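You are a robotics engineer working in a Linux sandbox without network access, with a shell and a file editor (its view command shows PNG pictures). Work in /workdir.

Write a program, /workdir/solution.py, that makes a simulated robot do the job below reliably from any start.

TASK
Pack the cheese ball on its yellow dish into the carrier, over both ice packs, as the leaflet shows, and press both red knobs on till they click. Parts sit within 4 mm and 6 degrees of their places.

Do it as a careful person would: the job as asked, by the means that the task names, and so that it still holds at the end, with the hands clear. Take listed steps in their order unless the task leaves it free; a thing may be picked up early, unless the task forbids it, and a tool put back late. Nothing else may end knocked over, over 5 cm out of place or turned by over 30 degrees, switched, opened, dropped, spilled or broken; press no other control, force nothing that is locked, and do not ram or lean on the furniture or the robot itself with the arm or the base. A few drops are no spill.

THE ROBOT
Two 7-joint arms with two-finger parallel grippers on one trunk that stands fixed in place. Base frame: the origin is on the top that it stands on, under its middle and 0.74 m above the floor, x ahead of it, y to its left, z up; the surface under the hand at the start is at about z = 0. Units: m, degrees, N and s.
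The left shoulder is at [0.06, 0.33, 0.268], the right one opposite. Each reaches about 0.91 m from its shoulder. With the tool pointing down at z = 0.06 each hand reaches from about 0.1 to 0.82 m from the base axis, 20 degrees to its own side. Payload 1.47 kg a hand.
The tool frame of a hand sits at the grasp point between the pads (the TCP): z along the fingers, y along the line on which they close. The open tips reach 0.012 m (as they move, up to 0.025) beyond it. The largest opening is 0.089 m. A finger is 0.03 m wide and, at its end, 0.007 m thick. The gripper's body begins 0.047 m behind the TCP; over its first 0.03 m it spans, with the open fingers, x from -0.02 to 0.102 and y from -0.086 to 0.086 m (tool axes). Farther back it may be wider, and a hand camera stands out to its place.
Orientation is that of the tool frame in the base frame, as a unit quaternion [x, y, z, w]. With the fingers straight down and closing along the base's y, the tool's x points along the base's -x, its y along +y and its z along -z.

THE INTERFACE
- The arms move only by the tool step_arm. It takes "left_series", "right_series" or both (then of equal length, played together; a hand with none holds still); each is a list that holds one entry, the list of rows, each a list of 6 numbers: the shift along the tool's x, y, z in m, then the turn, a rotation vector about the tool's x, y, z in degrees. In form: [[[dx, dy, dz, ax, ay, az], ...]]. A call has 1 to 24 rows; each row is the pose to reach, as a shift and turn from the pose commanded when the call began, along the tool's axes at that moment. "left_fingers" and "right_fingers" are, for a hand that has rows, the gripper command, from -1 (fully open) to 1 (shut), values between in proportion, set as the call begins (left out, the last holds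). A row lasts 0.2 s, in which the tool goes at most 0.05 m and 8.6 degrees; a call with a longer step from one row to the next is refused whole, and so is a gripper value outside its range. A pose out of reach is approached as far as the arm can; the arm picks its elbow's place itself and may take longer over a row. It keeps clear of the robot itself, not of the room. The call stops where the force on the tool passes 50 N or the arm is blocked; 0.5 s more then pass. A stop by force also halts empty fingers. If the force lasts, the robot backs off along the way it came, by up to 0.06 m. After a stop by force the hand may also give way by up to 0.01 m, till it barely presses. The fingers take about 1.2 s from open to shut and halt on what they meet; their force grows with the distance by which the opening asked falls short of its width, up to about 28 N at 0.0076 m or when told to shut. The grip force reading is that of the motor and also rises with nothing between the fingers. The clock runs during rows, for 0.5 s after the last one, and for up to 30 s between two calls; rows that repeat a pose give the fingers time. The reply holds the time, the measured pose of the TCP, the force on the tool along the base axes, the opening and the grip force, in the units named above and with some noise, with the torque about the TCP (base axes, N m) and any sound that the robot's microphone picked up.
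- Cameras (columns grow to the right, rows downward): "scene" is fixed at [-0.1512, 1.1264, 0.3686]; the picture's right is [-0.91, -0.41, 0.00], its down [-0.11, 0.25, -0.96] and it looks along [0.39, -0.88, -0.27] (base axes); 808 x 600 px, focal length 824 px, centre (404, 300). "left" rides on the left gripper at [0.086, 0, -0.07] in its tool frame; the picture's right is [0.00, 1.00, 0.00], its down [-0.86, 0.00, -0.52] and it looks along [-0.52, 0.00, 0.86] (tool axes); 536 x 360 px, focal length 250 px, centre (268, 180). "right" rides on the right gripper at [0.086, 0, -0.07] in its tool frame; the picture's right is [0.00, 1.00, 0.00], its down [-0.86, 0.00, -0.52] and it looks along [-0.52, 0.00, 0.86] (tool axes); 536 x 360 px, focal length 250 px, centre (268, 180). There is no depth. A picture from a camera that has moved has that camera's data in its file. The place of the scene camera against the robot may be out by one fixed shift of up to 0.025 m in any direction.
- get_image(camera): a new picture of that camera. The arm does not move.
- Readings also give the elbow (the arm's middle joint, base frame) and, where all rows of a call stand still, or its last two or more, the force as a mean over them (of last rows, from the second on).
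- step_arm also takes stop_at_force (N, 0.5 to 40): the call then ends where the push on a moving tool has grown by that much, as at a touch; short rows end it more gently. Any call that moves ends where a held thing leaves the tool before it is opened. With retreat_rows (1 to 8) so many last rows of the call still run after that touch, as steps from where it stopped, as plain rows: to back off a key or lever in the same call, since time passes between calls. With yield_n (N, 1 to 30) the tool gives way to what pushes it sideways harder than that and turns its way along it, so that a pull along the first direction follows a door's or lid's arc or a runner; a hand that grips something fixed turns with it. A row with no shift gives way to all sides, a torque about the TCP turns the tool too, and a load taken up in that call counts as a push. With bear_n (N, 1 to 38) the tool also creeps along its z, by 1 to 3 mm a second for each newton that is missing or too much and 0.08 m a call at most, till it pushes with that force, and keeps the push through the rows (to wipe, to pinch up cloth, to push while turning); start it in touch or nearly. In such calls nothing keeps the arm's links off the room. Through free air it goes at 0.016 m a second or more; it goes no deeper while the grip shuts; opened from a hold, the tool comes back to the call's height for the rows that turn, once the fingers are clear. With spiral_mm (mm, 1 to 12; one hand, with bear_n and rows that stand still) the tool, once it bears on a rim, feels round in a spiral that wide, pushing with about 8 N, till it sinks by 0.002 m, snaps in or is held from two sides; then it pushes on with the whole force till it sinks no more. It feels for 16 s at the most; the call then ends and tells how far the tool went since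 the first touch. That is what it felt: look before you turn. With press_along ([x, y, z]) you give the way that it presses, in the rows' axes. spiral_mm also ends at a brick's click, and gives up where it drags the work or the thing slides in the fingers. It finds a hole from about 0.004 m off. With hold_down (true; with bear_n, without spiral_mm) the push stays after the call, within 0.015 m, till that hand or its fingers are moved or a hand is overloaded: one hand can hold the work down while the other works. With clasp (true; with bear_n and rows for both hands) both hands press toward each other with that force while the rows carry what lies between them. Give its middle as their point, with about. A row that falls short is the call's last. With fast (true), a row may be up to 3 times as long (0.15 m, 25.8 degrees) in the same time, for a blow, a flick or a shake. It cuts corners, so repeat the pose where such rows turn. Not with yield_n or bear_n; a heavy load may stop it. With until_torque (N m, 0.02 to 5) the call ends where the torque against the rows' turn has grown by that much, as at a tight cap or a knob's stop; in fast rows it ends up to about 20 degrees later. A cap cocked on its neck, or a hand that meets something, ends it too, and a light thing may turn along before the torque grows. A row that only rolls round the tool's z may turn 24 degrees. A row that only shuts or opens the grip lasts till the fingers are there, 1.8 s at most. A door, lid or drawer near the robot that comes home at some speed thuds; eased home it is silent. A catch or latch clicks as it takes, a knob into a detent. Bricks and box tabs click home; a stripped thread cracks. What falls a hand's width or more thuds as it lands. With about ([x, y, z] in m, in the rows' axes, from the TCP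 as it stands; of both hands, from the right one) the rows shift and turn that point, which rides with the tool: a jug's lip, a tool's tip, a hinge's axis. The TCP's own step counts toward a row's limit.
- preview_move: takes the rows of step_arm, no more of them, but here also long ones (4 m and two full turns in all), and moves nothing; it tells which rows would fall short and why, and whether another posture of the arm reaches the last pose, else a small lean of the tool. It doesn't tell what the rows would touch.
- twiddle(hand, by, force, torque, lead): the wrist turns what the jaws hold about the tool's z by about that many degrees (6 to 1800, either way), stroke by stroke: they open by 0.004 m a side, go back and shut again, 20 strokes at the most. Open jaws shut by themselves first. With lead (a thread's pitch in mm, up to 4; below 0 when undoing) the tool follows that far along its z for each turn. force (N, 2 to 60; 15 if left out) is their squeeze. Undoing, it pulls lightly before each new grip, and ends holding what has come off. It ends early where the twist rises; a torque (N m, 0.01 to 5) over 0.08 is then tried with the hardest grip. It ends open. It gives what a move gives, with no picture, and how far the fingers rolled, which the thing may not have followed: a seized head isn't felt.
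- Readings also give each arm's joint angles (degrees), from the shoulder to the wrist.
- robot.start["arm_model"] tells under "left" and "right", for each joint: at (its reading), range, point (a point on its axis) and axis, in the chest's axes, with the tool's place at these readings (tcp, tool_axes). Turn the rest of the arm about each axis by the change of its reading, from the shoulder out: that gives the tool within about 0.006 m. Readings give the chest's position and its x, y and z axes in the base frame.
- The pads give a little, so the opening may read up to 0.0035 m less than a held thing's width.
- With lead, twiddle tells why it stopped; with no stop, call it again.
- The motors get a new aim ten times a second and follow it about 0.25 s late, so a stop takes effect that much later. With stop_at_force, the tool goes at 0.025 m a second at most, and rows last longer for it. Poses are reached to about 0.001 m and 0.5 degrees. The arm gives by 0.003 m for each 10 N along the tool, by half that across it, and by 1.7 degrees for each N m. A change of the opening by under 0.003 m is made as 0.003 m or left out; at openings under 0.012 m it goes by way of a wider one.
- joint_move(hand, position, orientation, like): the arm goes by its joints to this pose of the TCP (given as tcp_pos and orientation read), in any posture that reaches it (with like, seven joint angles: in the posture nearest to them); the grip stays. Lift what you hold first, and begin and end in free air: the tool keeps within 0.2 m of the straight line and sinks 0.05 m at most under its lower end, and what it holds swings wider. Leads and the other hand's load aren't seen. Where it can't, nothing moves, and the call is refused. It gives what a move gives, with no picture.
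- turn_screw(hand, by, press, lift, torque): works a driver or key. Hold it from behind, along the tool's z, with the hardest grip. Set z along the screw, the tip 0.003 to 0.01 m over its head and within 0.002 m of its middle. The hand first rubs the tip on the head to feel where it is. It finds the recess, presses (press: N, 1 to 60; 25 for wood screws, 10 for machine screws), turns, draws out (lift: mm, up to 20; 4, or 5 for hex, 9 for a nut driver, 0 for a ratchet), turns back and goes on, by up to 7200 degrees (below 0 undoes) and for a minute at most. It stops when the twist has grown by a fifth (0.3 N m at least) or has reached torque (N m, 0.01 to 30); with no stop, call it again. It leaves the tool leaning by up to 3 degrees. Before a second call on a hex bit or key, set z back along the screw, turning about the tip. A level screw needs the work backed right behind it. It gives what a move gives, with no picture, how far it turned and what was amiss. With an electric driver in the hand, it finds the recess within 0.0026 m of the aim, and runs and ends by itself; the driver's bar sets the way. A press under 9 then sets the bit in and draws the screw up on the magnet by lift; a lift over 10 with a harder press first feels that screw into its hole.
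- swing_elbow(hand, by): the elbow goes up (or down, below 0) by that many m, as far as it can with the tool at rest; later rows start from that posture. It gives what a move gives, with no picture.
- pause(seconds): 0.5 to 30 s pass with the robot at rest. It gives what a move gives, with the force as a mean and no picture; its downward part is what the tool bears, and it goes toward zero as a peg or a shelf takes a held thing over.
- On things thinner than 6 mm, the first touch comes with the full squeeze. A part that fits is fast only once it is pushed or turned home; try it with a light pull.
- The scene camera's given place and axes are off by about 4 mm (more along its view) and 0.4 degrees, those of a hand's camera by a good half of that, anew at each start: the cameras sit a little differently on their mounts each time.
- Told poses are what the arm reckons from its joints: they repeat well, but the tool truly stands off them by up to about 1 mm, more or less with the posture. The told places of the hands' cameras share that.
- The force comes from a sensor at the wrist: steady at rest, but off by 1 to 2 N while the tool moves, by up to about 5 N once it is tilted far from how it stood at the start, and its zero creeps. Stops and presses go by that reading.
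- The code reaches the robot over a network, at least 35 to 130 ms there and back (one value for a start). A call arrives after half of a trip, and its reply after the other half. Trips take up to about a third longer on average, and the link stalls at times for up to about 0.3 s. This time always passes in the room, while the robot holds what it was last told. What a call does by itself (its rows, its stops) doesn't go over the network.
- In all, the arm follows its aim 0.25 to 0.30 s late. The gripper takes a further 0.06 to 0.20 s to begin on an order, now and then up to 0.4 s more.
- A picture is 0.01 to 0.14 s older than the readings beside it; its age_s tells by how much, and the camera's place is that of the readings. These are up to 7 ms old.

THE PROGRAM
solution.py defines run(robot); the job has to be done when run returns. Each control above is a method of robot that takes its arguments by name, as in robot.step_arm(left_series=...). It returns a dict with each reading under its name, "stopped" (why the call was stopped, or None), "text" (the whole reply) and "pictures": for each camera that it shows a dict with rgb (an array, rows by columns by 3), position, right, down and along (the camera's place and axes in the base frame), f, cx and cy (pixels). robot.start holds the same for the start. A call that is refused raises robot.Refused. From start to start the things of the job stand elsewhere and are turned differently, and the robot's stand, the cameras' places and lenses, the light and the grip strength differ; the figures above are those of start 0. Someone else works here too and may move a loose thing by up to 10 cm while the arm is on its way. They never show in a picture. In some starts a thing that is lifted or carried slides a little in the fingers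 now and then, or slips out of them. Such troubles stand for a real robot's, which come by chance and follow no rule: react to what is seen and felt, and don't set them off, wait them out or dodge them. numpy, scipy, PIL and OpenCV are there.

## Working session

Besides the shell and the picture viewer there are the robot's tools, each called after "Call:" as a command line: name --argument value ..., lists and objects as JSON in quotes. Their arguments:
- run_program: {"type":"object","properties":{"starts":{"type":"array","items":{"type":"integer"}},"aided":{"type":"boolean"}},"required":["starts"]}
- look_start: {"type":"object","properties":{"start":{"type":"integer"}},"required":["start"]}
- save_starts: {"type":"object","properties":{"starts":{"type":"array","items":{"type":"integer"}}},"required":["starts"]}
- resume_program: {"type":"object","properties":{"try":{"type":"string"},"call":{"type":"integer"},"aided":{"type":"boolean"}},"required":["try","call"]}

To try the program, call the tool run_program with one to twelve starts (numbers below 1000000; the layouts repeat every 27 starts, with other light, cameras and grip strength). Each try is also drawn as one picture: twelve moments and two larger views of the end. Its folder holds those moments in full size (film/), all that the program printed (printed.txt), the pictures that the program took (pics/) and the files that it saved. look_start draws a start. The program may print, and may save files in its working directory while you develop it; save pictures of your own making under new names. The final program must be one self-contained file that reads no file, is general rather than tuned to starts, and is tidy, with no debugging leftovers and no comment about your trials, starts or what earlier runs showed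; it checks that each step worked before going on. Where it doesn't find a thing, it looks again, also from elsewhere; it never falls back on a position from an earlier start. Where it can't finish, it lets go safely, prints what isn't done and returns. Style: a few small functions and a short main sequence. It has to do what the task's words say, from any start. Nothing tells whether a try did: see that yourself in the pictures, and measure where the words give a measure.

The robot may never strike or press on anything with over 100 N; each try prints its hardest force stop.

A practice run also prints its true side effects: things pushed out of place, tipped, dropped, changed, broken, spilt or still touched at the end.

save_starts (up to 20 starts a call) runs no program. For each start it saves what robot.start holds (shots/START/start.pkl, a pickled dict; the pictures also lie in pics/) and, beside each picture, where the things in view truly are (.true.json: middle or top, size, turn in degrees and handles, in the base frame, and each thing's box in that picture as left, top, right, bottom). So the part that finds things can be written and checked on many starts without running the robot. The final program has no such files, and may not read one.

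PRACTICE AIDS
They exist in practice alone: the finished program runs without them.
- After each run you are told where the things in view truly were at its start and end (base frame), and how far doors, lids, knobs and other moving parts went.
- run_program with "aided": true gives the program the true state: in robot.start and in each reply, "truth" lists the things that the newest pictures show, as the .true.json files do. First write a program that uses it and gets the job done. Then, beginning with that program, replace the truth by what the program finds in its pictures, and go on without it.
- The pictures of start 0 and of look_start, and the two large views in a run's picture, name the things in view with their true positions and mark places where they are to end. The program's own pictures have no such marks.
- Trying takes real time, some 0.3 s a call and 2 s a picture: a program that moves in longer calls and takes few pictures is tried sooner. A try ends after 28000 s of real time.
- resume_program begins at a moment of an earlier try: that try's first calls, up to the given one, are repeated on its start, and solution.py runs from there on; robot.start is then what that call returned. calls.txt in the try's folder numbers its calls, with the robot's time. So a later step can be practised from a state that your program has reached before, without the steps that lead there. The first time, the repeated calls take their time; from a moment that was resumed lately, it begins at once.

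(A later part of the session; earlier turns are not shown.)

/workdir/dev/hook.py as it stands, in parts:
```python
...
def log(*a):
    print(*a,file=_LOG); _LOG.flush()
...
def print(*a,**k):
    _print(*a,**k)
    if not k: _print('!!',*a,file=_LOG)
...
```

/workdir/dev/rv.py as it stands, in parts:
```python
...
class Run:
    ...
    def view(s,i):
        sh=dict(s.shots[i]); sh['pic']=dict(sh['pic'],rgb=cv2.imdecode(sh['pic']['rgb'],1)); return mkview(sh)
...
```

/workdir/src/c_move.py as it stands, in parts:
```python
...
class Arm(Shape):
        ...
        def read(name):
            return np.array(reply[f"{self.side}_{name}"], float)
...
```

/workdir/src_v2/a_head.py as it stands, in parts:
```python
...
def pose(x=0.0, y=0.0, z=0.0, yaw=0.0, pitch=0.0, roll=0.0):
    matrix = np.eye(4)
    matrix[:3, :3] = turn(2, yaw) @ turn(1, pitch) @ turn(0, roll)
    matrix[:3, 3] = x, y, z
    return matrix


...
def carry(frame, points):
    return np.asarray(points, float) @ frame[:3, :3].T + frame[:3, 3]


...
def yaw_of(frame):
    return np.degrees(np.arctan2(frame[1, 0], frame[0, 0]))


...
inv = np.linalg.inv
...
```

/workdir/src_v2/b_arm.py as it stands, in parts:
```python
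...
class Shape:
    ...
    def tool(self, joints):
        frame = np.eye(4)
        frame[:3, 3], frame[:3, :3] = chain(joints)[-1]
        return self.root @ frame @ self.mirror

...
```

```bash
cd /workdir; for s in 110 114 117 119 120 121 122 123 124 125 126 127; do echo "--- $s"; grep -nE 'SLID|!!|LOWER knob|LOWER.*above ([4-9]|[1-9][0-9])' runs/013_start$s/log.txt | cut -c1-190 | sed 's/Trying again: //; s/yaw 0.0 //g' | awk '{if($2=="LOWER"){printf "%s%s:%s ", $1,$3,$NF; f=1} else {if(f)print ""; f=0; print}}'; done
```

```text
--- 110
34:  SLID ice pack [ 0.2 -0.9 -0.3] [ 0.3 -0.1 -0.5] shot 7 before err [-3.  -1.   0.1] yaw 0.3 tilt 0.3/0 after err [-3.  -0.   0.3] yaw 0.8 tilt 0.5/0
39:  SLID ice pack [ 0.2  0.  -0.6] [ 0.1  0.1 -0.3] shot 8 before err [-3.3 -0.  -0.4] yaw 0.5 tilt 0.2/1 after err [-3.1  0.1  0.3] yaw 0.8 tilt 0.3/1
133:  SLID shelf [ 0.7 -0.3  2.8] [ 0.4 -1.2  0.1] shot 27 before err [-3.8 -1.   0.3] yaw -0.1 tilt 0.3/0 after err [-3.6 -0.3 -0.7] yaw -0.3 tilt 1.0/0
138:  SLID shelf [ 0.9 -0.2 -1. ] [0.2 0.  0.1] shot 28 before err [-2.9 -0.6 -1. ] yaw -0.7 tilt 0.3/1 after err [-2.1 -0.1 -0. ] yaw -0.8 tilt 0.5/1
150:!! the shelf sits 6 mm and 2 degrees off its place.
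187:  SLID shelf [3.1 0.2 0.5] [-0.1 -0.6 -0.3] shot 38 before err [-2.4  0.1 -0.5] yaw -0.5 tilt 0.1/0 after err [ 0.6 -0.1 -0.1] yaw -0.2 tilt 0.5/0
233:  SLID dish [-6.  -0.1  8.3] [ 0.1 -1.8  0. ] shot 47 before err [-2.  -1.3  0. ] tilt 0.1/0 after err [-9.5 -2.4 -4.9] yaw -0.0 tilt 1.8/0
238:  SLID dish [ 0.2 -0.1 -1.4] [ 0.1 -0.4  0.1] shot 48 before err [-8.7 -2.  -5.6] tilt 0.3/2 after err [-8.4 -1.8 -3.8] yaw -0.1 tilt 0.1/2
282:  SLID dome [-2.   0.1 -0.1] [-0.  -0.2  0.1] shot 57 before err [-0.4 -0.7 -0.8] yaw 0.2 tilt 0.4/0 after err [-2.6 -1.2 -0.7] yaw 0.1 tilt 0.3/0
287:  SLID dome [ 0.2  0.  -0.6] [-0.1  0.5 -0. ] shot 58 before err [-3.9 -1.2 -1.8] yaw 0.1 tilt 0.4/0 after err [-2.9 -1.2 -1.3] yaw 0.1 tilt 0.5/0
339:knob:0.7 382:knob:-0.1 427:knob:1.5 
435:!! The carrier is packed and both knobs have clicked.
--- 114
34:  TRUESLIDE ice pack [-0.1  0.4  5.5] tilt 1 shots 6 7
35:  SLID ice pack [ 0.1 -0.1  5.6] [ 0.1  0.8 -0.1] shot 7 before err [3.3 0.6 5.9] tilt 0.1/1 after err [3.6 0.7 0.3] yaw 0.1 tilt 0.7/1
40:  TRUESLIDE ice pack [0.1 0.4 5.6] tilt 1 shots 6 8
41:  SLID ice pack [-0.2 -0.2 -0.5] [0.  0.1 0.1] shot 8 before err [3.4 0.7 0.1] yaw 0.2 tilt 0.2/1 after err [3.3 0.9 0.6] yaw 0.1 tilt 0.4/1
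85:  TRUESLIDE ice pack [0.4 0.5 4.9] tilt 0 shots 16 17
86:  SLID ice pack [ 1.1 -0.4  4.7] [ 0.1  0.2 -0. ] shot 17 before err [ 0.5 -0.1  5.4] yaw -0.1 tilt 0.5/0 after err [0.8 0.4 0.6] yaw -0.1 tilt 0.5/0
89:!! the base is not where it was.
92:!! the ice pack slipped out of the fingers.
120:!! the ice pack slipped out of the fingers.
145:!! the ice pack cannot be brought to its place.
165:!! the ice pack cannot be brought to its place.
185:!! the ice pack cannot be brought to its place.
205:!! the ice pack cannot be brought to its place.
225:!! the ice pack cannot be brought to its place.
226:!! Giving up: the ice pack could not be packed. Not packed: ice pack, shelf, dish, dome, knob, knob.
--- 117
24:!! the ice pack is not where it was.
55:!! the ice pack slipped out of the fingers.
84:!! the ice pack slipped out of the fingers.
130:  TRUESLIDE ice pack [ 1.3 -1.5  9.1] tilt 0 shots 28 29
131:  SLID ice pack [-1.4  0.  10.8] [ 0.  -0.3 -0.1] shot 29 before err [ 1.  -2.2  9. ] yaw -0.3 tilt 0.0/0 after err [ 1.1 -3.7 -1.9] yaw -0.2 tilt 0.3/0
136:  TRUESLIDE ice pack [ 1.7 -1.4  9.5] tilt 0 shots 28 30
137:  SLID ice pack [-0.  -0.1 -0.4] [ 0.  0. -0.] shot 30 before err [ 1.  -4.  -1.5] yaw 0.4 tilt 0.4/0 after err [ 0.9 -4.  -1.1] yaw 0.4 tilt 0.3/0
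166:!! the right arm refused a move: it found no way there; nothing moved.
183:!! the right arm refused a move: it found no way there; nothing moved.
199:!! the right arm refused a move: it found no way there; nothing moved.
229:!! the right arm refused a move: it found no way there; nothing moved.
259:!! the right arm refused a move: it found no way there; nothing moved.
289:!! the right arm refused a move: it found no way there; nothing moved.
320:!! the right arm refused a move: it found no way there; nothing moved.
351:!! the right arm refused a move: it found no way there; nothing moved.
352:!! Giving up: the ice pack could not be packed. Not packed: ice pack, shelf, dish, dome, knob, knob.
--- 119
34:  SLID ice pack [ 1.  -0.2 -0.1] [ 0.  -0.4  0. ] shot 7 before err [ 0.2  0.2 -0.2] yaw 0.3 tilt 0.3/0 after err [ 1.   0.5 -0.1] yaw 0.3 tilt 0.2/0
39:  SLID ice pack [-0.1  0.2 -0.6] [-0.   0.3  0.1] shot 8 before err [ 1.   0.1 -0.3] yaw 0.3 tilt 0.3/0 after err [ 1.  -0.1  0.4] yaw 0.2 tilt 0.1/0
132:  SLID shelf [ 2.7  0.1 -0.1] [-0.1 -0.1 -0.1] shot 27 before err [ 3.4  0.2 -0.7] yaw 0.3 tilt 0.2/0 after err [ 0.7  0.1 -0.5] yaw 0.4 tilt 0.3/0
137:  SLID shelf [0.4 0.1 0.2] [-0.1 -0.  -0. ] shot 28 before err [0.6 1.  0.3] yaw 0.5 tilt 0.3/0 after err [0.2 1.1 0.2] yaw 0.5 tilt 0.3/0
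229:  SLID dome [1.2 0.1 0.6] [-0.2  0.2 -0.2] shot 47 before err [-1.   0.  -0.4] yaw 0.2 tilt 0.3/0 after err [ 0.5  0.  -0.9] yaw 0.4 tilt 0.5/0
234:  SLID dome [-0.1  0.1 -0.4] [0.1 0.3 0.1] shot 48 before err [ 0.9  0.4 -1.2] yaw 0.5 tilt 0.3/0 after err [ 1.1  0.5 -0.8] yaw 0.4 tilt 0.5/0
276:!! the right arm refused a move: it found no way there; nothing moved.
303:knob:1.2 356:knob:12.2 
362:  TRUESLIDE knob [ 2.7  0.6 -2.6] tilt 12 shots 70 73
367:  TRUESLIDE knob [ 3.3  0.7 -2.4] tilt 12 shots 70 74
373:knob:9.5 
385:  TRUESLIDE knob [ 4.2  0.1 -7.1] tilt 35 shots 70 75
386:  SLID knob [-11.7  -0.2   2. ] [ 0.1 19.7 -0. ] shot 75 before err [-3.3  2.2 -7.3] tilt 0.0/35 after err [-6.7  5.4 -8.3] tilt 19.7/35
388:knob:-0.5 
391:!! the knob does not go home.
435:knob:11.0 
443:!! The carrier is packed and both knobs have clicked.
--- 120
36:  TRUESLIDE ice pack [0.2 0.6 5.1] tilt 0 shots 6 7
41:  TRUESLIDE ice pack [-0.3  0.2  5.1] tilt 1 shots 6 8
129:!! the shelf slipped out of the fingers.
151:!! the shelf is not where it was.
185:  TRUESLIDE shelf [ 2.3  0.5 19.7] tilt 13 shots 38 39
186:  SLID shelf [-2.3  0.   1.5] [ 0.3 12.4 -0.4] shot 39 before err [ 0.6  4.1 20.4] yaw -0.4 tilt 0.3/13 after err [0.2 0.4 0.6] yaw -0.0 tilt 12.5/13
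191:  TRUESLIDE shelf [ 1.7 -0.1 20.3] tilt 0 shots 38 40
192:  SLID shelf [-0.5 -0.  -0.3] [0.  0.  0.1] shot 40 before err [-0.5 -0.6  1. ] yaw 0.7 tilt 0.2/0 after err [-0.4 -0.2  1.3] yaw 0.6 tilt 0.2/0
236:  SLID dish [ 0.7 -0.3 -0.3] [0.1 1.9 0.3] shot 49 before err [ 0.3  0.6 -1.1] yaw -0.3 tilt 0.2/0 after err [ 0.8 -0.4 -2.9] yaw -0.5 tilt 1.9/0
241:  SLID dish [ 1.3 -0.  -0.2] [ 0.  -1.5  0. ] shot 50 before err [ 0.7 -1.2 -2.3] yaw -0.5 tilt 0.3/2 after err [ 0.7 -2.4 -0.5] yaw -0.5 tilt 1.2/2
287:  SLID dome [-0.4 -0.4  0.3] [ 0.3 -0.4 -0.2] shot 59 before err [ 0.1  0.5 -0.3] yaw -0.1 tilt 0.4/0 after err [ 0.9  1.4 -0.8] yaw 0.2 tilt 0.3/0
297:dome:16.7 
300:  SLID dome [ 1.6 -0.1 -0.8] [0.2 0.2 0.1] shot 61 before err [ 0.7  2.8 -1.9] yaw 0.7 tilt 0.1/0 after err [ 1.1  1.2 -0.8] yaw 0.6 tilt 0.4/0
305:  SLID dome [-1.9  0.1 -0.8] [ 0.2 -0.  -0.1] shot 62 before err [ 0.3  1.6 -0.6] tilt 0.3/1 after err [ 0.4  3.7 -0.1] yaw 0.1 tilt 0.2/1
358:knob:13.7 370:knob:12.4 
382:  TRUESLIDE knob [ 0.1 -1.3 -8.1] tilt 14 shots 70 75
383:  SLID knob [-4.4 -0.1 -4.7] [ 0.1  4.1 -0. ] shot 75 before err [ 0.8  1.1 -7.5] tilt 0.2/14 after err [ 2.6  0.9 -2.4] tilt 4.1/14
385:knob:0.1 
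388:!! the knob does not go home.
431:knob:12.9 
440:!! the knob sits 4 mm and 0 degrees off its place.
473:  TRUESLIDE knob [ 1.8  0.1 -0.5] tilt 14 shots 92 93
474:  SLID knob [-0.3 -0.   3. ] [ 0.   0.7 -0. ] shot 93 before err [-0.1 -1.3  1.6] tilt 0.4/14 after err [-0.1 -1.7 -1.4] tilt 0.7/14
477:!! the base is not where it was.
481:!! the knob slipped out of the fingers.
542:!! the base is not where it was.
563:!! the knob slipped out of the fingers.
603:!! the knob is nowhere to be seen.
640:!! the knob is nowhere to be seen.
641:!! Giving up: the knob could not be packed. Not packed: knob, knob.
--- 121
34:  SLID ice pack [-0.8 -0.   8.2] [ 0.  -0.3 -0.2] shot 7 before err [-4.3  0.8  0.6] yaw -0.1 tilt 0.5/1 after err [-3.4  0.8 -7.6] yaw 0.1 tilt 0.2/1
39:  SLID ice pack [ 0.  -0.1 -0.4] [0.  0.  0.2] shot 8 before err [-3.1  0.4 -8.3] yaw 0.1 tilt 0.4/0 after err [-3.1  0.3 -7.9] yaw -0.1 tilt 0.4/0
42:!! the base is not where it was.
60:  SLID ice pack [-1.7  0.1  1.2] [0.  0.6 0. ] shot 13 before err [-3.1 -0.1 -7.4] yaw -0.2 tilt 0.1/0 after err [-1.7 -0.1 -8.6] yaw -0.2 tilt 0.6/0
65:  TRUESLIDE ice pack [1.  0.1 4.3] tilt 1 shots 6 14
66:  SLID ice pack [ 1.1  0.7 -3.9] [-0.4  0.9  0.6] shot 14 before err [-2.   0.3 -3.4] yaw -0.2 tilt 0.2/1 after err [-3.7  1.1  0.5] yaw -0.8 tilt 1.2/1
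110:  TRUESLIDE ice pack [-1.1  0.1  3.5] tilt 1 shots 22 23
111:  SLID ice pack [-1.  -0.1  3.6] [ 0.1  0.5 -0. ] shot 23 before err [5.3 0.4 4.4] yaw -0.1 tilt 0.3/1 after err [4.5 0.6 0.8] yaw -0.1 tilt 0.9/1
116:  TRUESLIDE ice pack [-0.9  0.   3.5] tilt 0 shots 22 24
117:  SLID ice pack [ 0.   0.1 -0.8] [-0.   0.2  0.1] shot 24 before err [4.  0.4 0.1] yaw 0.4 tilt 0.3/0 after err [4.1 0.3 0.9] yaw 0.3 tilt 0.3/0
157:!! the shelf slipped out of the fingers.
187:!! the shelf slipped out of the fingers.
221:  TRUESLIDE shelf [-2.1  2.1 10. ] tilt 7 shots 46 47
222:  SLID shelf [-2.5 -0.1  1. ] [0.1 6.3 0.1] shot 47 before err [ 4.2  0.8 11.4] yaw -0.2 tilt 0.4/7 after err [4.7 1.  1. ] yaw -0.2 tilt 6.5/7
227:  TRUESLIDE shelf [-1.5  1.   9.7] tilt 0 shots 46 48
228:  SLID shelf [ 0.7 -0.1  0.2] [ 0.1 -0.1  0. ] shot 48 before err [ 3.6 -0.3  0.2] yaw 0.2 tilt 0.4/0 after err [ 4.3 -0.1  0.3] yaw 0.1 tilt 0.5/0
269:!! the dish slipped out of the fingers.
403:  TRUESLIDE knob [ 0.3 -0.   2.7] tilt 0 shots 83 85
409:knob:14.7 
412:  TRUESLIDE knob [0.5 0.  2.8] tilt 0 shots 83 86
417:  TRUESLIDE knob [1.2 0.6 2.4] tilt 1 shots 83 87
423:knob:14.6 
431:  TRUESLIDE knob [1.3 0.5 3.3] tilt 0 shots 83 88
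433:knob:3.0 
436:!! the knob does not go home.
479:knob:13.8 491:knob:13.2 
503:  TRUESLIDE knob [ 1.   0.3 -8.7] tilt 23 shots 95 100
504:  SLID knob [-12.1   0.1  -2.1] [-0.  16.3  0. ] shot 100 before err [-0.2  0.1 -8.3] tilt 0.1/23 after err [-4.7 -1.6 -4.1] tilt 16.2/23
506:knob:2.1 
509:!! the knob does not go home.
543:  TRUESLIDE knob [-0.6  0.1  4.1] tilt 0 shots 107 108
544:  SLID knob [ 2.8 -0.   2.9] [ 0.  -3.9  0. ] shot 108 before err [-2.7 -0.6  3.6] tilt 0.1/0 after err [-3.4 -0.6  0.6] tilt 3.9/0
549:  TRUESLIDE knob [-0.7  0.1  3.6] tilt 4 shots 107 109
550:  SLID knob [-2.   0.  -0.3] [-0.   4.7 -0. ] shot 109 before err [-3.3 -0.6  0.5] tilt 0.2/4 after err [-3.5 -0.5  0.9] tilt 4.8/4
556:knob:13.8 
559:  TRUESLIDE knob [-0.3 -0.5  4.3] tilt 1 shots 107 110
560:  SLID knob [2.1 0.  1.2] [-0.  -5.1  0. ] shot 110 before err [-3.2 -0.   1.3] tilt 0.4/1 after err [-2.8 -0.   0.2] tilt 4.8/1
565:  TRUESLIDE knob [-1.   0.1  3.2] tilt 4 shots 107 111
566:  SLID knob [-2.3  0.  -1. ] [-0.   5.1  0. ] shot 111 before err [-3.4 -0.5 -0.6] tilt 0.2/4 after err [-3.6 -0.5  0.5] tilt 4.9/4
572:knob:13.6 
581:  TRUESLIDE knob [ 0.5 -0.8  3.4] tilt 1 shots 107 112
582:  SLID knob [-0.3  0.   0.5] [-0. -0.  0.] shot 112 before err [2.1 0.4 0.6] tilt 0.1/1 after err [1.8 0.2 0.2] tilt 0.1/1
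584:knob:0.2 
587:!! the knob does not go home.
631:  TRUESLIDE knob [5.1 0.7 4.6] tilt 10 shots 121 122
632:  SLID knob [ 5.4 -0.   5.6] [ 0.  -1.7  0. ] shot 122 before err [ 2.8 -0.4  5.2] tilt 0.4/10 after err [-0.9 -0.4 -1.1] tilt 1.5/10
637:  TRUESLIDE knob [5.6 0.4 4.7] tilt 9 shots 121 123
638:  SLID knob [-0.4  0.  -0.5] [-0.  -0.1  0. ] shot 123 before err [-0.7 -0.1 -0.9] tilt 0.5/9 after err [-0.4 -0.  -0.3] tilt 0.5/9
644:knob:12.9 
687:  TRUESLIDE knob [ 1.3 -0.2  2.9] tilt 0 shots 131 132
692:  TRUESLIDE knob [0.5 0.4 2.5] tilt 0 shots 131 133
698:knob:13.8 
701:  TRUESLIDE knob [0.7 0.2 3.2] tilt 0 shots 131 134
706:  TRUESLIDE knob [ 0.6 -0.1  2.7] tilt 0 shots 131 135
712:knob:13.8 
720:  TRUESLIDE knob [ 1.3 -0.1  3.2] tilt 0 shots 131 136
722:knob:2.4 
725:!! the knob does not go home.
767:knob:11.2 
775:!! The carrier is packed and both knobs have clicked.
--- 122
34:  SLID ice pack [ 2.   0.3 -0.4] [-0.1 -0.4  0.1] shot 7 before err [ 0.5 -2.1  0.9] yaw 0.1 tilt 0.6/0 after err [ 0.6 -0.3  1.2] tilt 1.0/0
39:  SLID ice pack [ 0.2  0.1 -0.4] [-0.   0.1  0.2] shot 8 before err [ 0.5 -0.5  0.4] yaw -0.3 tilt 0.3/1 after err [ 0.6 -0.2  0.8] yaw -0.5 tilt 0.5/1
87:  SLID ice pack [ 1.2  0.1 -0.1] [-0.1  0.2  0. ] shot 18 before err [ 0.3  0.2 -0.7] yaw -0.1 tilt 0.2/0 after err [ 0.3  1.3 -0.1] yaw -0.1 tilt 0.4/0
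132:  TRUESLIDE shelf [ 1.1  1.1 12.8] tilt 8 shots 26 27
133:  SLID shelf [0.3 0.2 1.1] [-0.2  7.5 -0.1] shot 27 before err [-0.1 -2.5 14.3] yaw -0.1 tilt 0.2/8 after err [-0.1  1.   1.9] yaw -0.0 tilt 7.3/8
138:  TRUESLIDE shelf [ 1.2  1.1 12.7] tilt 1 shots 26 28
139:  SLID shelf [ 0.9 -0.  -0.3] [-0.  -0.2  0.1] shot 28 before err [-0.   0.7  1.5] yaw 0.1 tilt 0.3/1 after err [-0.2  1.5  2. ] yaw 0.1 tilt 0.3/1
278:  SLID knob [-0.3 -0.  -2.2] [ 0.  -0.6  0. ] shot 57 before err [-0.1  0.9  0.3] tilt 0.2/1 after err [-0.1  1.   2.6] tilt 0.7/1
283:  SLID knob [-1.3  0.  -0.9] [-0.   6.2  0. ] shot 58 before err [0.1 0.6 3.3] tilt 0.2/0 after err [ 0.2 -0.5  4.1] tilt 6.1/0
289:knob:17.7 
292:  TRUESLIDE knob [-0.7 -0.3 -0.5] tilt 6 shots 56 59
293:  SLID knob [1.4 0.1 4.1] [ -0.  -12.2  -0. ] shot 59 before err [-0.1 -0.9  2.9] tilt 0.1/6 after err [-0.6  2.8  0.1] tilt 12.3/6
298:  TRUESLIDE knob [-0.5  0.  -0.1] tilt 6 shots 56 60
299:  SLID knob [-1.9  0.  -4. ] [-0.  12.3  0. ] shot 60 before err [-0.3  2.9 -0.1] tilt 0.1/6 after err [ 0.1 -0.6  3.7] tilt 12.3/6
305:knob:18.4 
314:  TRUESLIDE knob [-0.1  0.3  2.5] tilt 6 shots 56 61
315:  SLID knob [2.7 0.1 4.4] [-0.  -4.6  0. ] shot 61 before err [0.7 1.1 6.3] tilt 0.1/6 after err [0.7 1.  1.9] tilt 4.6/6
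317:knob:1.9 
320:!! the knob does not go home.
354:  SLID knob [-0.7 -0.  -1.7] [ 0.  -0.7  0. ] shot 69 before err [-0.1  0.9  0.6] tilt 0.1/0 after err [-0.2  1.5  2.5] tilt 0.8/0
359:  SLID knob [-1.7  0.  -4.3] [-0.  15.7  0. ] shot 70 before err [-0.5  1.3  3. ] tilt 0.1/0 after err [ 0.1 -3.6  7.2] tilt 15.7/0
365:knob:21.2 
368:  TRUESLIDE knob [-0.  -1.   0.1] tilt 15 shots 68 71
373:  TRUESLIDE knob [ 0.4 -0.8 -0.2] tilt 15 shots 68 72
374:  SLID knob [-0.1  0.   4.4] [ -0.  -15.4   0. ] shot 72 before err [ 0.9 -6.1  5.1] tilt 0.2/15 after err [0.1 0.2 2.7] tilt 15.5/15
377:!! the base is not where it was.
395:  SLID knob [-0.7  0.  -0.1] [-0.  -0.2 -0. ] shot 77 before err [ 0.5 -0.3  3.2] tilt 0.1/0 after err [0.4 0.4 3.4] tilt 0.2/0
400:  SLID knob [-1.1  0.  -1.2] [-0.   6.2  0. ] shot 78 before err [-0.5  0.2  2.7] tilt 0.2/0 after err [-0.3 -1.2  3.8] tilt 6.0/0
403:!! the base is not where it was.
431:  TRUESLIDE knob [-2.6 -1.3  3.7] tilt 15 shots 68 85
436:  TRUESLIDE knob [-2.3 -1.5  4. ] tilt 15 shots 68 86
442:knob:20.9 
445:  TRUESLIDE knob [-3.2 -0.7  3.4] tilt 15 shots 68 87
450:  TRUESLIDE knob [-3.  -0.7  3.2] tilt 15 shots 68 88
456:knob:20.9 
464:  TRUESLIDE knob [-3.3 -1.1  4.4] tilt 15 shots 68 89
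466:knob:8.7 
469:!! the knob does not go home.
512:  TRUESLIDE knob [ 2.2  0.  -1.2] tilt 7 shots 98 99
517:  TRUESLIDE knob [ 2.3  0.2 -0.3] tilt 7 shots 98 100
520:!! the base is not where it was.
548:  TRUESLIDE knob [ 2.5 -0.1  2.9] tilt 9 shots 98 107
549:  SLID knob [ 1.1  0.  -1.5] [-0.  7.  0.] shot 107 before err [-0.3  2.3  4.3] tilt 0.1/9 after err [ 0.1 -1.9  5.2] tilt 6.9/9
554:  TRUESLIDE knob [ 3.  -0.2  2.5] tilt 16 shots 98 108
555:  SLID knob [0.9 0.  2. ] [-0.  -5.7  0. ] shot 108 before err [ 0.  -1.9  4.7] tilt 0.3/16 after err [-0.3 -0.1  2.9] tilt 5.7/16
561:knob:17.9 
564:  TRUESLIDE knob [ 2.4 -0.3  3. ] tilt 10 shots 98 109
565:  SLID knob [-2.7  0.  -1.9] [-0.   5.5  0. ] shot 109 before err [-0.1 -1.7  2.9] tilt 0.2/10 after err [-0.1 -1.8  5.2] tilt 5.6/10
570:  TRUESLIDE knob [ 2.4 -0.   2.9] tilt 16 shots 98 110
571:  SLID knob [0.3 0.  0.2] [-0.   0.1  0. ] shot 110 before err [ 0.2 -2.   5. ] tilt 0.2/16 after err [ 0.2 -2.3  4.7] tilt 0.1/16
577:knob:20.3 
586:  TRUESLIDE knob [2.  0.3 3.1] tilt 16 shots 98 111
587:  SLID knob [-0.7  0.1  1.2] [-0.   0.4  0. ] shot 111 before err [2.6 2.7 4.4] tilt 0.0/16 after err [2.1 2.1 3.4] tilt 0.4/16
589:knob:5.7 
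592:!! the knob does not go home.
636:  SLID knob [-0.5 -0.  -2.3] [ 0.  -0.8  0. ] shot 121 before err [-0.4  0.4  1.2] tilt 0.1/0 after err [-0.4  0.7  3.6] tilt 0.9/0
641:  SLID knob [-0.6  0.   0.9] [-0.   0.1  0. ] shot 122 before err [0.4 0.9 2.9] tilt 0.2/1 after err [0.2 1.6 2.1] tilt 0.3/1
647:knob:13.3 698:knob:12.8 
706:!! The carrier is packed and both knobs have clicked.
--- 123
35:  SLID ice pack [ 1.8 -0.5 -4.9] [ 0.2 -1.9 -0.6] shot 7 before err [-1.3 -0.7  0.1] yaw 0.1 tilt 0.1/0 after err [-1.8  0.5  5. ] yaw 0.7 tilt 2.0/0
40:  TRUESLIDE ice pack [-1.2  2.2 -0.3] tilt 3 shots 6 8
41:  SLID ice pack [-1.5 -0.9  4.8] [0.4 2.5 0.4] shot 8 before err [-2.   0.2  4.4] yaw 0.7 tilt 0.3/3 after err [-3.  -0.3 -0.4] yaw 0.3 tilt 2.8/3
86:  SLID ice pack [-0.4  0.5  1.3] [-0.1 -1.4  0.4] shot 17 before err [ 0.  -0.5  0.6] yaw -0.0 tilt 0.1/1 after err [-0.5  0.4 -0.7] yaw -0.4 tilt 1.5/1
134:  SLID shelf [4.  0.1 0.2] [-0.1 -0.5 -0.1] shot 27 before err [-0.8  3.7 -0. ] yaw 0.2 tilt 0.2/1 after err [-1.2 -0.2  0.5] yaw 0.3 tilt 0.7/1
288:knob:12.0 339:knob:-0.2 
346:!! The carrier is packed and both knobs have clicked.
--- 124
82:  TRUESLIDE ice pack [ 1.3 -0.1  5.8] tilt 1 shots 16 17
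83:  SLID ice pack [1.8 0.4 6.2] [-0.1 -0.7  0. ] shot 17 before err [0.6 2.2 6.1] yaw -0.4 tilt 0.0/1 after err [ 0.2  1.8 -0.3] yaw -0.3 tilt 0.7/1
88:  TRUESLIDE ice pack [2.  0.5 6.2] tilt 0 shots 16 18
89:  SLID ice pack [ 0.2 -0.1 -0.8] [0.  0.1 0.1] shot 18 before err [ 0.8  2.5 -0.2] yaw -0.2 tilt 0.2/0 after err [1.  2.1 0.6] yaw -0.4 tilt 0.3/0
133:  TRUESLIDE shelf [ 1.1 -0.7 10.7] tilt 7 shots 26 27
134:  SLID shelf [ 1.1 -0.4  0.8] [0.6 7.2 0.3] shot 27 before err [ 0.4 -5.1 11.4] yaw -0.2 tilt 0.2/7 after err [-0.6 -1.  -0.1] yaw -0.5 tilt 7.2/7
139:  TRUESLIDE shelf [ 1.2 -0.6 11.1] tilt 1 shots 26 28
140:  SLID shelf [ 0.4 -0.  -0.1] [ 0.1 -0.1  0. ] shot 28 before err [-0.7 -1.   0.6] yaw -0.5 tilt 0.3/1 after err [-0.8 -0.6  0.7] yaw -0.5 tilt 0.1/1
173:!! the dish is not where it was.
210:  TRUESLIDE dish [-2.8  1.1 15.3] tilt 14 shots 41 42
211:  SLID dish [-4.2  0.1  1.1] [-0.1 12.3 -0.1] shot 42 before err [-0.3 -0.3 15.4] yaw -0.3 tilt 0.1/14 after err [-0.  -1.8  0.7] yaw -0.2 tilt 12.4/14
216:  TRUESLIDE dish [-2.   1.1 15.3] tilt 1 shots 41 43
217:  SLID dish [-0.8  0.1 -1. ] [ 0.   0.1 -0.1] shot 43 before err [-0.2 -2.   0.3] yaw -0.3 tilt 0.3/1 after err [-0.1 -2.5  1.4] yaw -0.3 tilt 0.2/1
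316:knob:12.3 367:knob:3.9 
376:!! The carrier is packed and both knobs have clicked.
--- 125
81:  SLID ice pack [0.6 0.1 5.4] [-0.  -3.5 -0. ] shot 17 before err [ 0.2  1.3 -0.1] yaw -0.1 tilt 0.4/1 after err [ 0.4 -0.3 -5.3] yaw -0.0 tilt 3.3/1
130:  SLID shelf [2.9 0.2 0.2] [-0.1  0.1 -0.2] shot 27 before err [-0.6 -1.8  1.1] yaw -0.0 tilt 0.2/0 after err [-0.4  1.1  0.7] yaw 0.2 tilt 0.4/0
135:  SLID shelf [ 0.4 -0.   0.3] [ 0.  -0.4  0. ] shot 28 before err [0.6 1.4 0.8] yaw 0.2 tilt 0.2/0 after err [0.5 1.7 1.1] yaw 0.2 tilt 0.5/0
227:  SLID dome [ 1.5 -0.2  0.7] [ 0.  -2.  -0.2] shot 47 before err [ 0.5 -0.4 -0.3] yaw 0.1 tilt 0.7/1 after err [ 0.4 -1.7 -1.1] yaw 0.2 tilt 1.5/1
237:dome:18.0 
240:  SLID dome [-0.4  0.  -0.8] [ 0.5 -1.7 -0. ] shot 49 before err [ 0.5  0.9 -1.9] yaw 0.2 tilt 0.2/1 after err [ 0.2 -1.7 -0.9] yaw 0.1 tilt 1.9/1
245:  SLID dome [-0.5  0.2 -1.6] [-0.1  0.6  0. ] shot 50 before err [ 0.2 -1.1 -1.5] yaw 0.2 tilt 0.3/0 after err [ 0.3 -0.4  0.1] yaw 0.2 tilt 0.4/0
251:dome:17.2 261:dome:30.0 
264:!! the dome does not go home.
343:  SLID knob [-2.8  0.  -8.5] [-0.  37.6  0. ] shot 69 before err [-0.1  4.   0.3] tilt 0.2/0 after err [-1.6 17.6 11.2] tilt 37.7/0
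348:  TRUESLIDE knob [ 0.7  0.3 -1. ] tilt 30 shots 68 70
349:  SLID knob [-0.3 -0.  -0.6] [ 0. -0. -0.] shot 70 before err [-2.6 20.   0.1] tilt 7.7/30 after err [-2.6 20.1  0.8] tilt 7.7/30
355:knob:57.1 
358:  TRUESLIDE knob [ 0.6 -0.4 -0.8] tilt 31 shots 68 71
363:  TRUESLIDE knob [0.3 0.2 0.2] tilt 31 shots 68 72
364:  SLID knob [-1.1 -0.   0.4] [ 0.  -0.4 -0. ] shot 72 before err [-2.8 21.6  0.6] tilt 6.6/31 after err [-2.7 20.4  1. ] tilt 6.2/31
370:knob:46.0 
373:!! the knob cannot be brought to its place.
376:!! the right arm refused a move: it found no way there; nothing moved.
393:  TRUESLIDE knob [ 1.   0.9 -0.7] tilt 37 shots 68 77
398:  TRUESLIDE knob [ 0.2 -0.5 -1. ] tilt 37 shots 68 78
404:knob:2.7 
410:  TRUESLIDE knob [ 0.7 -0.6 -1. ] tilt 35 shots 68 79
411:  SLID knob [-2.3  0.  -0.6] [-0.   0.3  0. ] shot 79 before err [-7.7 19.5 -3.4] tilt 0.8/35 after err [-7.2 18.5 -1.3] tilt 1.0/35
416:  TRUESLIDE knob [-0.2 -0.4 -1.3] tilt 35 shots 68 80
417:  SLID knob [-2.7  0.   3.9] [ -0.  -21.7   0. ] shot 80 before err [-7.5 18.9 -2.2] tilt 0.3/35 after err [-3.5  9.6 -1.9] tilt 21.4/35
423:knob:18.4 
432:  TRUESLIDE knob [ 0.7 -0.3 -1.4] tilt 14 shots 68 81
434:knob:4.6 
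437:!! the knob does not go home.
480:  SLID knob [2.2 0.  1.1] [-0.  -4.4 -0. ] shot 91 before err [ 0.4 -0.1  0.2] tilt 0.2/0 after err [ 0.4  0.  -0.9] tilt 4.4/0
485:  TRUESLIDE knob [0.3 0.1 0.7] tilt 4 shots 90 92
491:knob:11.8 
497:  TRUESLIDE knob [ 1.6 -1.3 -8.3] tilt 25 shots 90 93
498:  SLID knob [-7.1 -0.  -4.1] [0.  8.6 0. ] shot 93 before err [ 1.1 -0.8 -9.7] tilt 0.9/25 after err [ 1.5 -3.9 -4.9] tilt 9.4/25
503:  TRUESLIDE knob [ 2.2 -1.  -9.3] tilt 15 shots 90 94
504:  SLID knob [-0.3 -0.   0.3] [ 0.  -0.1 -0. ] shot 94 before err [ 1.5 -5.4 -5.1] tilt 0.2/15 after err [ 1.6 -5.8 -5.2] tilt 0.3/15
510:knob:10.5 
522:  TRUESLIDE knob [ 1.8 -0.2 -9.1] tilt 15 shots 90 95
523:  SLID knob [-1.2  0.  -0.5] [-0.  -0.3 -0. ] shot 95 before err [-0.8  4.9 -5.4] tilt 0.2/15 after err [-1.   6.  -4.5] tilt 0.4/15
525:knob:-1.8 
528:!! the knob does not go home.
581:knob:13.9 593:knob:12.9 
605:  TRUESLIDE knob [  0.7  -0.6 -13.7] tilt 10 shots 104 109
606:  SLID knob [-3.3  0.  -8.8] [-0.  -2.8  0. ] shot 109 before err [ -0.4   1.5 -13.7] tilt 0.3/10 after err [-0.9  4.3 -4.3] tilt 2.6/10
608:knob:1.1 
611:!! the knob does not go home.
664:knob:13.4 
670:  TRUESLIDE knob [ 1.3 -1.2 -7.4] tilt 16 shots 118 121
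671:  SLID knob [-5.3 -0.  -2.6] [0.  4.5 0. ] shot 121 before err [ 0.3 -0.6 -7.1] tilt 1.1/16 after err [ 0.7 -3.5 -3.8] tilt 5.4/16
676:  TRUESLIDE knob [ 1.5 -1.1 -7.3] tilt 11 shots 118 122
677:  SLID knob [-0.4  0.  -4.7] [-0.  10.2 -0. ] shot 122 before err [ 0.6 -3.7 -3.5] tilt 0.2/11 after err [0.  0.7 0.1] tilt 10.0/11
683:knob:12.2 
695:  TRUESLIDE knob [ 1.7 -1.  -8.6] tilt 7 shots 118 123
696:  SLID knob [-3.8  0.   0.9] [-0.   1.9  0. ] shot 123 before err [ 0.1 -0.8 -1.7] tilt 0.0/7 after err [-0.5  2.4 -1.1] tilt 1.9/7
698:knob:2.8 
701:!! the knob does not go home.
754:knob:13.7 
757:  SLID knob [-1.7 -0.  -1. ] [0.  6.4 0. ] shot 135 before err [ 0.3  1.4 -0.2] tilt 0.1/0 after err [0.1 2.6 0.8] tilt 6.4/0
762:  TRUESLIDE knob [-0.4 -0.4  0.7] tilt 6 shots 132 136
768:knob:14.8 
777:  TRUESLIDE knob [-1.1  0.2  0.4] tilt 6 shots 132 137
779:knob:1.1 
782:!! the knob does not go home.
835:knob:14.0 847:knob:13.7 857:knob:-0.4 
860:!! the knob does not go home.
861:!! Giving up: the knob could not be packed. Not packed: knob, knob.
--- 126
82:  SLID ice pack [ 2.5 -0.6 -0.5] [ 0.2 -0.1 -0.3] shot 17 before err [-0.7  4.5 -0.3] yaw -0.3 tilt 0.3/0 after err [0.4 2.2 0.2] tilt 0.4/0
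87:  SLID ice pack [-0.1  0.  -0.4] [ 0.   0.2 -0. ] shot 18 before err [ 0.5  1.7 -0.5] yaw 0.5 tilt 0.1/1 after err [ 0.5  1.7 -0. ] yaw 0.6 tilt 0.2/1
135:  SLID shelf [1.2 0.1 0.1] [-0.1 -0.1 -0.1] shot 28 before err [ 0.2 -3.3 -0.3] yaw -0.7 tilt 0.3/0 after err [ 0.3 -2.1 -0.4] yaw -0.6 tilt 0.3/0
274:  SLID knob [0.6 0.  0.3] [-0.   0.5  0. ] shot 57 before err [-0.8 -0.9  0.5] tilt 0.2/0 after err [-0.9 -0.2  0.1] tilt 0.4/0
284:knob:11.8 335:knob:-0.1 
343:!! The carrier is packed and both knobs have clicked.
--- 127
35:  SLID ice pack [ 2.4 -0.3 -0.1] [ 0.1 -0.6 -0.1] shot 7 before err [ 0.4 -0.3  0.7] yaw 0.1 tilt 0.1/0 after err [ 1.  -2.5  0.9] yaw 0.2 tilt 0.5/0
40:  SLID ice pack [ 0.3  0.2 -1. ] [-0.   0.1 -0. ] shot 8 before err [ 1.4 -1.4  0.2] yaw 0.1 tilt 0.4/0 after err [ 1.2 -1.8  1.2] yaw 0.1 tilt 0.3/0
84:  SLID ice pack [ 2.1 -0.8 -0.2] [ 0.2 -0.3 -0.3] shot 17 before err [ 0.7  0.4 -0.2] yaw 0.1 tilt 0.2/0 after err [ 1.8 -1.5  0.1] yaw 0.4 tilt 0.5/0
89:  SLID ice pack [ 0.1 -0.3 -0.8] [ 0.2 -0.1 -0.3] shot 18 before err [ 1.4 -2.4 -0.4] yaw 0.2 tilt 0.3/0 after err [ 1.8 -2.4  0.4] yaw 0.5 tilt 0.5/0
133:  SLID shelf [ 1.2 -0.4 -0. ] [0.3 0.3 0.3] shot 27 before err [ 0.7 -1.1  0.7] yaw -0.2 tilt 0.2/0 after err [-0.2  0.1  0.3] yaw -0.4 tilt 0.6/0
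138:  SLID shelf [ 0.4  0.  -0. ] [ 0.1 -0.2 -0. ] shot 28 before err [-0.8  0.1  0.6] yaw 0.1 tilt 0.1/0 after err [-0.7  0.5  1. ] yaw 0.1 tilt 0.3/0
285:knob:12.2 336:knob:1.5 
344:!! The carrier is packed and both knobs have clicked.
```

```bash
cd /workdir && cat > /tmp/a.py <<'E'
exec(open('dev/rv.py').read())
import glob,re
dev=[]
for name in sorted(glob.glob('runs/013_start*')):
    name=name[5:]; R=Run(name)
    for sh in R.shots:
        p=sh['pic']; at=pose(*sh['rd'][sh['side']+'_tcp_pos']); at[:3,:3]=Rotation.from_quat(sh['rd'][sh['side']+'_orientation']).as_matrix()
        dev.append(1000*(carry(inv(at),p['position'])-(.086,0,-.07)))
    L=open(f'runs/{name}/log.txt').read().split('\n'); last=None; n=0
    for l in L:
        m=re.match(r'\s+FIT(\d+) knob held',l)
        if m: last=int(m[1])
        if '=====' in l: n=0; last=None
        if 'LOWER knob' in l and last is not None and n==0:
            n=1; f=R.fits[last]; sh=R.shots[f['shots'][-1]]; v=R.view(f['shots'][-1])
            kf=v.tool@f['parts'][0][2]; bf=f['parts'][1][2]
            tk=min([t for t in sh['truth'] if t['name']=='locking knob'],key=lambda t:np.linalg.norm(v.tool[:3,3]-t['centre']))
            tb=[t for t in sh['truth'] if t['name']=='carrier base'][0]; TB=pose(*tb['centre'][:2],0,tb['yaw'])
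            pin=lambda B:min((carry(B,(s*.133,0,.06)) for s in(1,-1)),key=lambda q:np.linalg.norm(q-kf[:3,3]))
            H=pose(yaw=yaw_of(v.tool))[:3,:3]
            ek=1000*(carry(kf,(0,0,.011))-tk['centre'])@H; eb=1000*(pin(bf)-pin(TB))@H
            print(name[9:],v.side[0],f['shots'][-1],'lean',round(np.degrees(np.arcsin(v.tool[2,0]))),'tilt',tk.get('tilt'),'knob',ek.round(1),'pin',eb.round(1)[:2],'rel',(ek-eb).round(1)[:2],l.split()[-1])
dev=np.array(dev); print(np.percentile(np.abs(dev),[50,90,99,100],axis=0))
E
python3 /tmp/a.py
```

```text
110 r 68 lean -10 tilt 0 knob [-2.2 -0.6 -1.1] pin [-2.9  0.2] rel [ 0.7 -0.9] 0.7
110 l 86 lean -10 tilt 0 knob [-1.6 -0.9  0.4] pin [-1.4 -1.3] rel [-0.3  0.4] 1.5
119 r 62 lean 0 tilt 0 knob [ 1.3 -0.5 -0.6] pin [2.  0.6] rel [-0.7 -1.1] 1.2
119 r 72 lean 0 tilt 0 knob [-1.3 -0.6 -0.1] pin [-3.6 -0.3] rel [ 2.3 -0.4] 12.2
119 l 84 lean -10 tilt 1 knob [-0.3  0.3 -0.8] pin [-2.9 -1. ] rel [2.6 1.3] 11.0
120 l 72 lean -10 tilt 0 knob [ 0.1 -0.2  0.7] pin [-2.9  2.1] rel [ 2.9 -2.3] 13.7
120 l 84 lean -10 tilt 0 knob [ 0.6  0.3 -0.2] pin [-2.3  2.1] rel [ 2.9 -1.8] 12.9
121 r 85 lean -10 tilt 0 knob [ 4.4 -0.3  2.7] pin [ 0.9 -1.4] rel [3.5 1. ] 14.7
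121 l 97 lean -10 tilt 0 knob [2.8 0.4 0.1] pin [-0.3  0.2] rel [3.2 0.2] 13.8
121 l 109 lean -6 tilt 4 knob [3.4 0.6 0.9] pin [-0.1  1.3] rel [ 3.5 -0.7] 13.8
121 l 123 lean -9 tilt 9 knob [ 1.1  0.1 -0.5] pin [0.2 1. ] rel [ 1.  -0.9] 12.9
121 r 133 lean -10 tilt 0 knob [4.6 0.3 2.3] pin [2.8 0.3] rel [ 1.9 -0.1] 13.8
121 r 145 lean -10 tilt 0 knob [3.9 0.3 0.3] pin [ 3.8 -1.3] rel [0.1 1.6] 11.2
122 r 58 lean -9 tilt 0 knob [0.4 0.3 4.2] pin [-2.4 -1.2] rel [2.7 1.5] 17.7
122 r 70 lean -9 tilt 0 knob [ 4.  -0.3  7.2] pin [-2.3 -0. ] rel [ 6.2 -0.3] 21.2
122 r 86 lean -16 tilt 15 knob [ 4.7 -0.7  6.9] pin [-5.1 -0.5] rel [ 9.8 -0.2] 20.9
122 r 108 lean -17 tilt 16 knob [ 1.3 -0.2  2.4] pin [-1.   0.7] rel [ 2.3 -0.9] 17.9
122 r 122 lean -9 tilt 1 knob [-1.6  0.5  2.1] pin [-2.6 -1.1] rel [1.  1.6] 13.3
122 r 132 lean -20 tilt 0 knob [-0.   0.7 -0.5] pin [-3.  -0.7] rel [2.9 1.4] 12.8
123 r 58 lean -10 tilt 0 knob [ 1.  -1.   0.2] pin [-1.1 -2. ] rel [2.1 1. ] 12.0
123 r 68 lean -20 tilt 1 knob [-1.2  0.3 -1.3] pin [-2.7 -0. ] rel [1.5 0.3] -0.2
124 l 63 lean -10 tilt 0 knob [-1.1 -0.2 -0. ] pin [-2.9 -2.9] rel [1.8 2.7] 12.3
124 l 73 lean -10 tilt 1 knob [-1.   1.3 -0.4] pin [-2.8 -0.1] rel [1.8 1.4] 3.9
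125 r 70 lean -40 tilt 30 knob [20.5  0.3  0.5] pin [3.1 0.5] rel [17.4 -0.2] 57.1
125 r 78 lean -47 tilt 37 knob [21.3 -0.4 -3.9] pin [ 3.6 -0.8] rel [17.7  0.4] 2.7
125 l 92 lean -6 tilt 4 knob [ 1.1  0.4 -0.7] pin [-1.3 -1.2] rel [2.4 1.5] 11.8
125 l 106 lean -10 tilt 0 knob [ 1.5 -0.2  0.4] pin [-1.2 -0.8] rel [2.8 0.6] 13.9
125 l 120 lean -10 tilt 0 knob [ 1.6  0.2 -0.1] pin [-1.  -0.3] rel [2.6 0.5] 13.4
125 l 134 lean -10 tilt 0 knob [1.6 0.1 0.2] pin [-1.7  0. ] rel [3.4 0. ] 13.7
125 l 148 lean -10 tilt 0 knob [ 1.5 -0.5 -0.2] pin [-1.8  0. ] rel [ 3.3 -0.5] 14.0
126 l 58 lean -11 tilt 1 knob [ 0.9  0.9 -0.1] pin [-2.2  0.1] rel [3.1 0.9] 11.8
126 r 68 lean -20 tilt 0 knob [-0.9  0.5 -1.2] pin [-1.3 -1.3] rel [0.4 1.8] -0.1
127 r 58 lean -10 tilt 0 knob [ 0.2 -0.4  0.7] pin [-2.5 -0. ] rel [ 2.7 -0.4] 12.2
127 l 68 lean -10 tilt 1 knob [-1.9 -0.   0. ] pin [-2.6  0.3] rel [ 0.7 -0.3] 1.5
[[0.559 0.601 0.55 ]
 [1.5   1.723 0.937]
 [2.16  2.522 1.58 ]
 [2.535 5.453 2.901]]
```

```bash
cd /workdir && cat > /tmp/a.py <<'E'
exec(open('dev/rv.py').read())
import glob,re
for name in sorted(glob.glob('runs/013_start*'))[:6]:
    name=name[5:]; R=Run(name); L=open(f'runs/{name}/log.txt').read().split('\n')
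    prev={int(l.split()[0]):l.split()[2] for l in L if re.match(r'\d+ \d+\.\d ',l)}
    for side in ('left','right'):
        D=[];K_=[]
        for sh in R.shots:
            if sh['side']!=side: continue
            p=sh['pic']; at=pose(*sh['rd'][side+'_tcp_pos']); at[:3,:3]=Rotation.from_quat(sh['rd'][side+'_orientation']).as_matrix()
            A=np.transpose([p['right'],p['down'],p['along']])
            D.append(np.r_[1000*(carry(inv(at),p['position'])-(.086,0,-.07)),Rotation.from_matrix(at[:3,:3].T@A).as_euler('xyz',degrees=True)]); K_.append(prev.get(sh['n']-1,'?'))
        D=np.array(D);K_=np.array(K_); m=np.median(D,0)
        print(name,side,m.round(2),'| join',np.abs(D-m)[K_=='join'].max(0).round(1),'step',np.abs(D-m)[K_=='step'].max(0).round(1) if (K_=='step').any() else '')
print({k:v for k,v in R.shots[5]['pic'].items() if k!='rgb'})
E
python3 /tmp/a.py; sed -n 1,12p runs/013_start110/calls.txt | cut -c1-200
```

```text
013_start110 left [ -0.36   0.22  -0.63 -31.16  -0.    89.98] | join [0.8 1.8 1.1 0.3 0.2 0.3] step [0.4 0.8 0.4 0.1 0.1 0.1]
013_start110 right [ -1.83  -0.85  -0.6  -31.12   0.03  89.94] | join [1.9 2.9 2.3 0.4 0.2 0.3] step [2.2 2.6 0.8 0.1 0.1 0.1]
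013_start114 left [ -0.29  -0.25  -0.5  -31.18   0.16  90.03] | join [1.2 2.6 0.8 0.2 0.2 0.2] step [0.2 0.4 0.2 0.1 0.  0.1]
013_start114 right [  0.9    0.48  -0.36 -31.17   0.13  90.  ] | join [1.  2.1 0.6 0.2 0.2 0.3] step [1.1 0.9 0.6 0.2 0.2 0.1]
013_start117 left [ -0.06  -0.13  -0.51 -31.1   -0.09  89.97] | join [0.5 1.7 0.6 0.2 0.2 0.2] step 
013_start117 right [ -0.62   0.91  -0.53 -31.1   -0.11  89.99] | join [2.  2.2 1.1 0.3 0.2 0.4] step [1.6 1.5 0.3 0.2 0.2 0.1]
013_start119 left [ -0.53  -0.09  -0.62 -31.14   0.02  89.94] | join [0.4 1.5 0.7 0.1 0.1 0.2] step [0.5 0.4 0.2 0.1 0.1 0.1]
013_start119 right [  0.52  -1.35  -0.56 -31.13  -0.    89.94] | join [2.  2.9 0.4 0.2 0.1 0.2] step [2.1 3.2 0.5 0.1 0.1 0.1]
013_start120 left [ -0.32  -0.06  -0.65 -31.13   0.    90.04] | join [1.2 2.4 0.5 0.2 0.2 0.2] step [0.6 0.5 0.3 0.2 0.1 0.1]
013_start120 right [ -0.72   1.48  -0.48 -31.1    0.02  90.05] | join [2.2 3.5 0.8 0.3 0.3 0.2] step [2.4 3.4 0.3 0.2 0.1 0.1]
013_start121 left [ -0.34  -0.03  -0.52 -31.11   0.    89.97] | join [0.7 2.7 1.4 0.2 0.2 0.2] step [0.4 0.6 0.4 0.2 0.1 0.1]
013_start121 right [ -0.99  -0.96  -0.5  -31.09  -0.02  89.96] | join [2.2 2.5 1.3 0.3 0.3 0.2] step [2.1 2.1 0.5 0.2 0.2 0.1]
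{'position': array([0.275, 0.208, 0.132]), 'right': array([ 0.999, -0.045,  0.   ]), 'down': array([-0.038, -0.856,  0.515]), 'along': array([-0.023, -0.514, -0.857]), 'f': 249.8, 'cx': 268.0, 'cy': 180.0, 'age_s': 0.029}
1 2.2 s joint_move
2 4.3 s joint_move
3 6.2 s joint_move
4 8.3 s joint_move
5 10.3 s joint_move
6 11.7 s joint_move
7 11.8 s get_image
8 13.1 s joint_move
9 13.2 s get_image
10 14.5 s joint_move
11 14.6 s get_image
12 15.9 s joint_move
```

```bash
cd /workdir && cat > /tmp/a.py <<'E'
exec(open('dev/rv.py').read())
import glob,re
for name in ('013_start120','013_start119'):
    R=Run(name); seen=set()
    for i,sh in enumerate(R.shots):
        side=sh['side']; p=sh['pic']; at=pose(*sh['rd'][side+'_tcp_pos']); at[:3,:3]=Rotation.from_quat(sh['rd'][side+'_orientation']).as_matrix()
        key=(side,round(yaw_of(at)/40))
        if key in seen or side=='left' and name.endswith('119'): continue
        seen.add(key)
        print(name[-3:],i,side[0],'yaw',round(yaw_of(at)),'q7',round(sh['rd'][side+'_joint angles'][6]),'world',(1000*(p['position']-carry(at,(.0857,0,-.0705)))).round(1),'tool',(1000*(carry(inv(at),p['position'])-(.0857,0,-.0705))).round(1))
E
python3 /tmp/a.py
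```

```text
120 0 l yaw -3 q7 2 world [ 0.5 -2.4 -0.2] tool [0.5 2.4 0.1]
120 2 r yaw 3 q7 2 world [-0.3 -1.6  0.5] tool [-0.2  1.7 -0.4]
120 4 r yaw 41 q7 56 world [-0.5 -1.9  0. ] tool [-1.6  1.1 -0. ]
120 7 r yaw 90 q7 -40 world [-0.8 -1.9  0.2] tool [-1.9 -0.8 -0.2]
120 14 l yaw -41 q7 -79 world [0.8 0.2 0.3] tool [ 0.5 -0.7 -0.3]
120 17 l yaw -90 q7 -40 world [ 0.5  0.4 -0.1] tool [-0.4 -0.5  0.1]
120 24 l yaw -167 q7 -94 world [ 0.   0.2 -0.2] tool [-0.1  0.2  0.2]
120 49 r yaw -90 q7 135 world [-0.4 -1.8  0.2] tool [ 1.8  0.4 -0.2]
120 56 l yaw 155 q7 150 world [ 0.3  0.2 -0.4] tool [-0.2  0.3  0.4]
120 68 l yaw 60 q7 135 world [-0.2  0.2 -0.2] tool [ 0.1 -0.2  0.2]
120 71 l yaw 90 q7 94 world [ 0.2 -1.1  0.6] tool [-1.2  0.2 -0.4]
120 102 r yaw 180 q7 156 world [-0.6 -1.7 -0.4] tool [ 0.6 -1.7  0.4]
119 2 r yaw 3 q7 1 world [ 1.   1.6 -0. ] tool [ 1.  -1.6  0.2]
119 24 r yaw -172 q7 130 world [1.  1.5 0.1] tool [-1.2  1.3 -0.1]
119 34 r yaw 35 q7 -35 world [ 1.   1.3 -0.1] tool [ 1.6 -0.5 -0.2]
119 44 r yaw -43 q7 95 world [ 0.9  1.6 -0.3] tool [-0.5 -1.8  0.3]
119 55 r yaw 60 q7 -98 world [0.7 1.6 0.1] tool [ 1.8 -0.2 -0.1]
```

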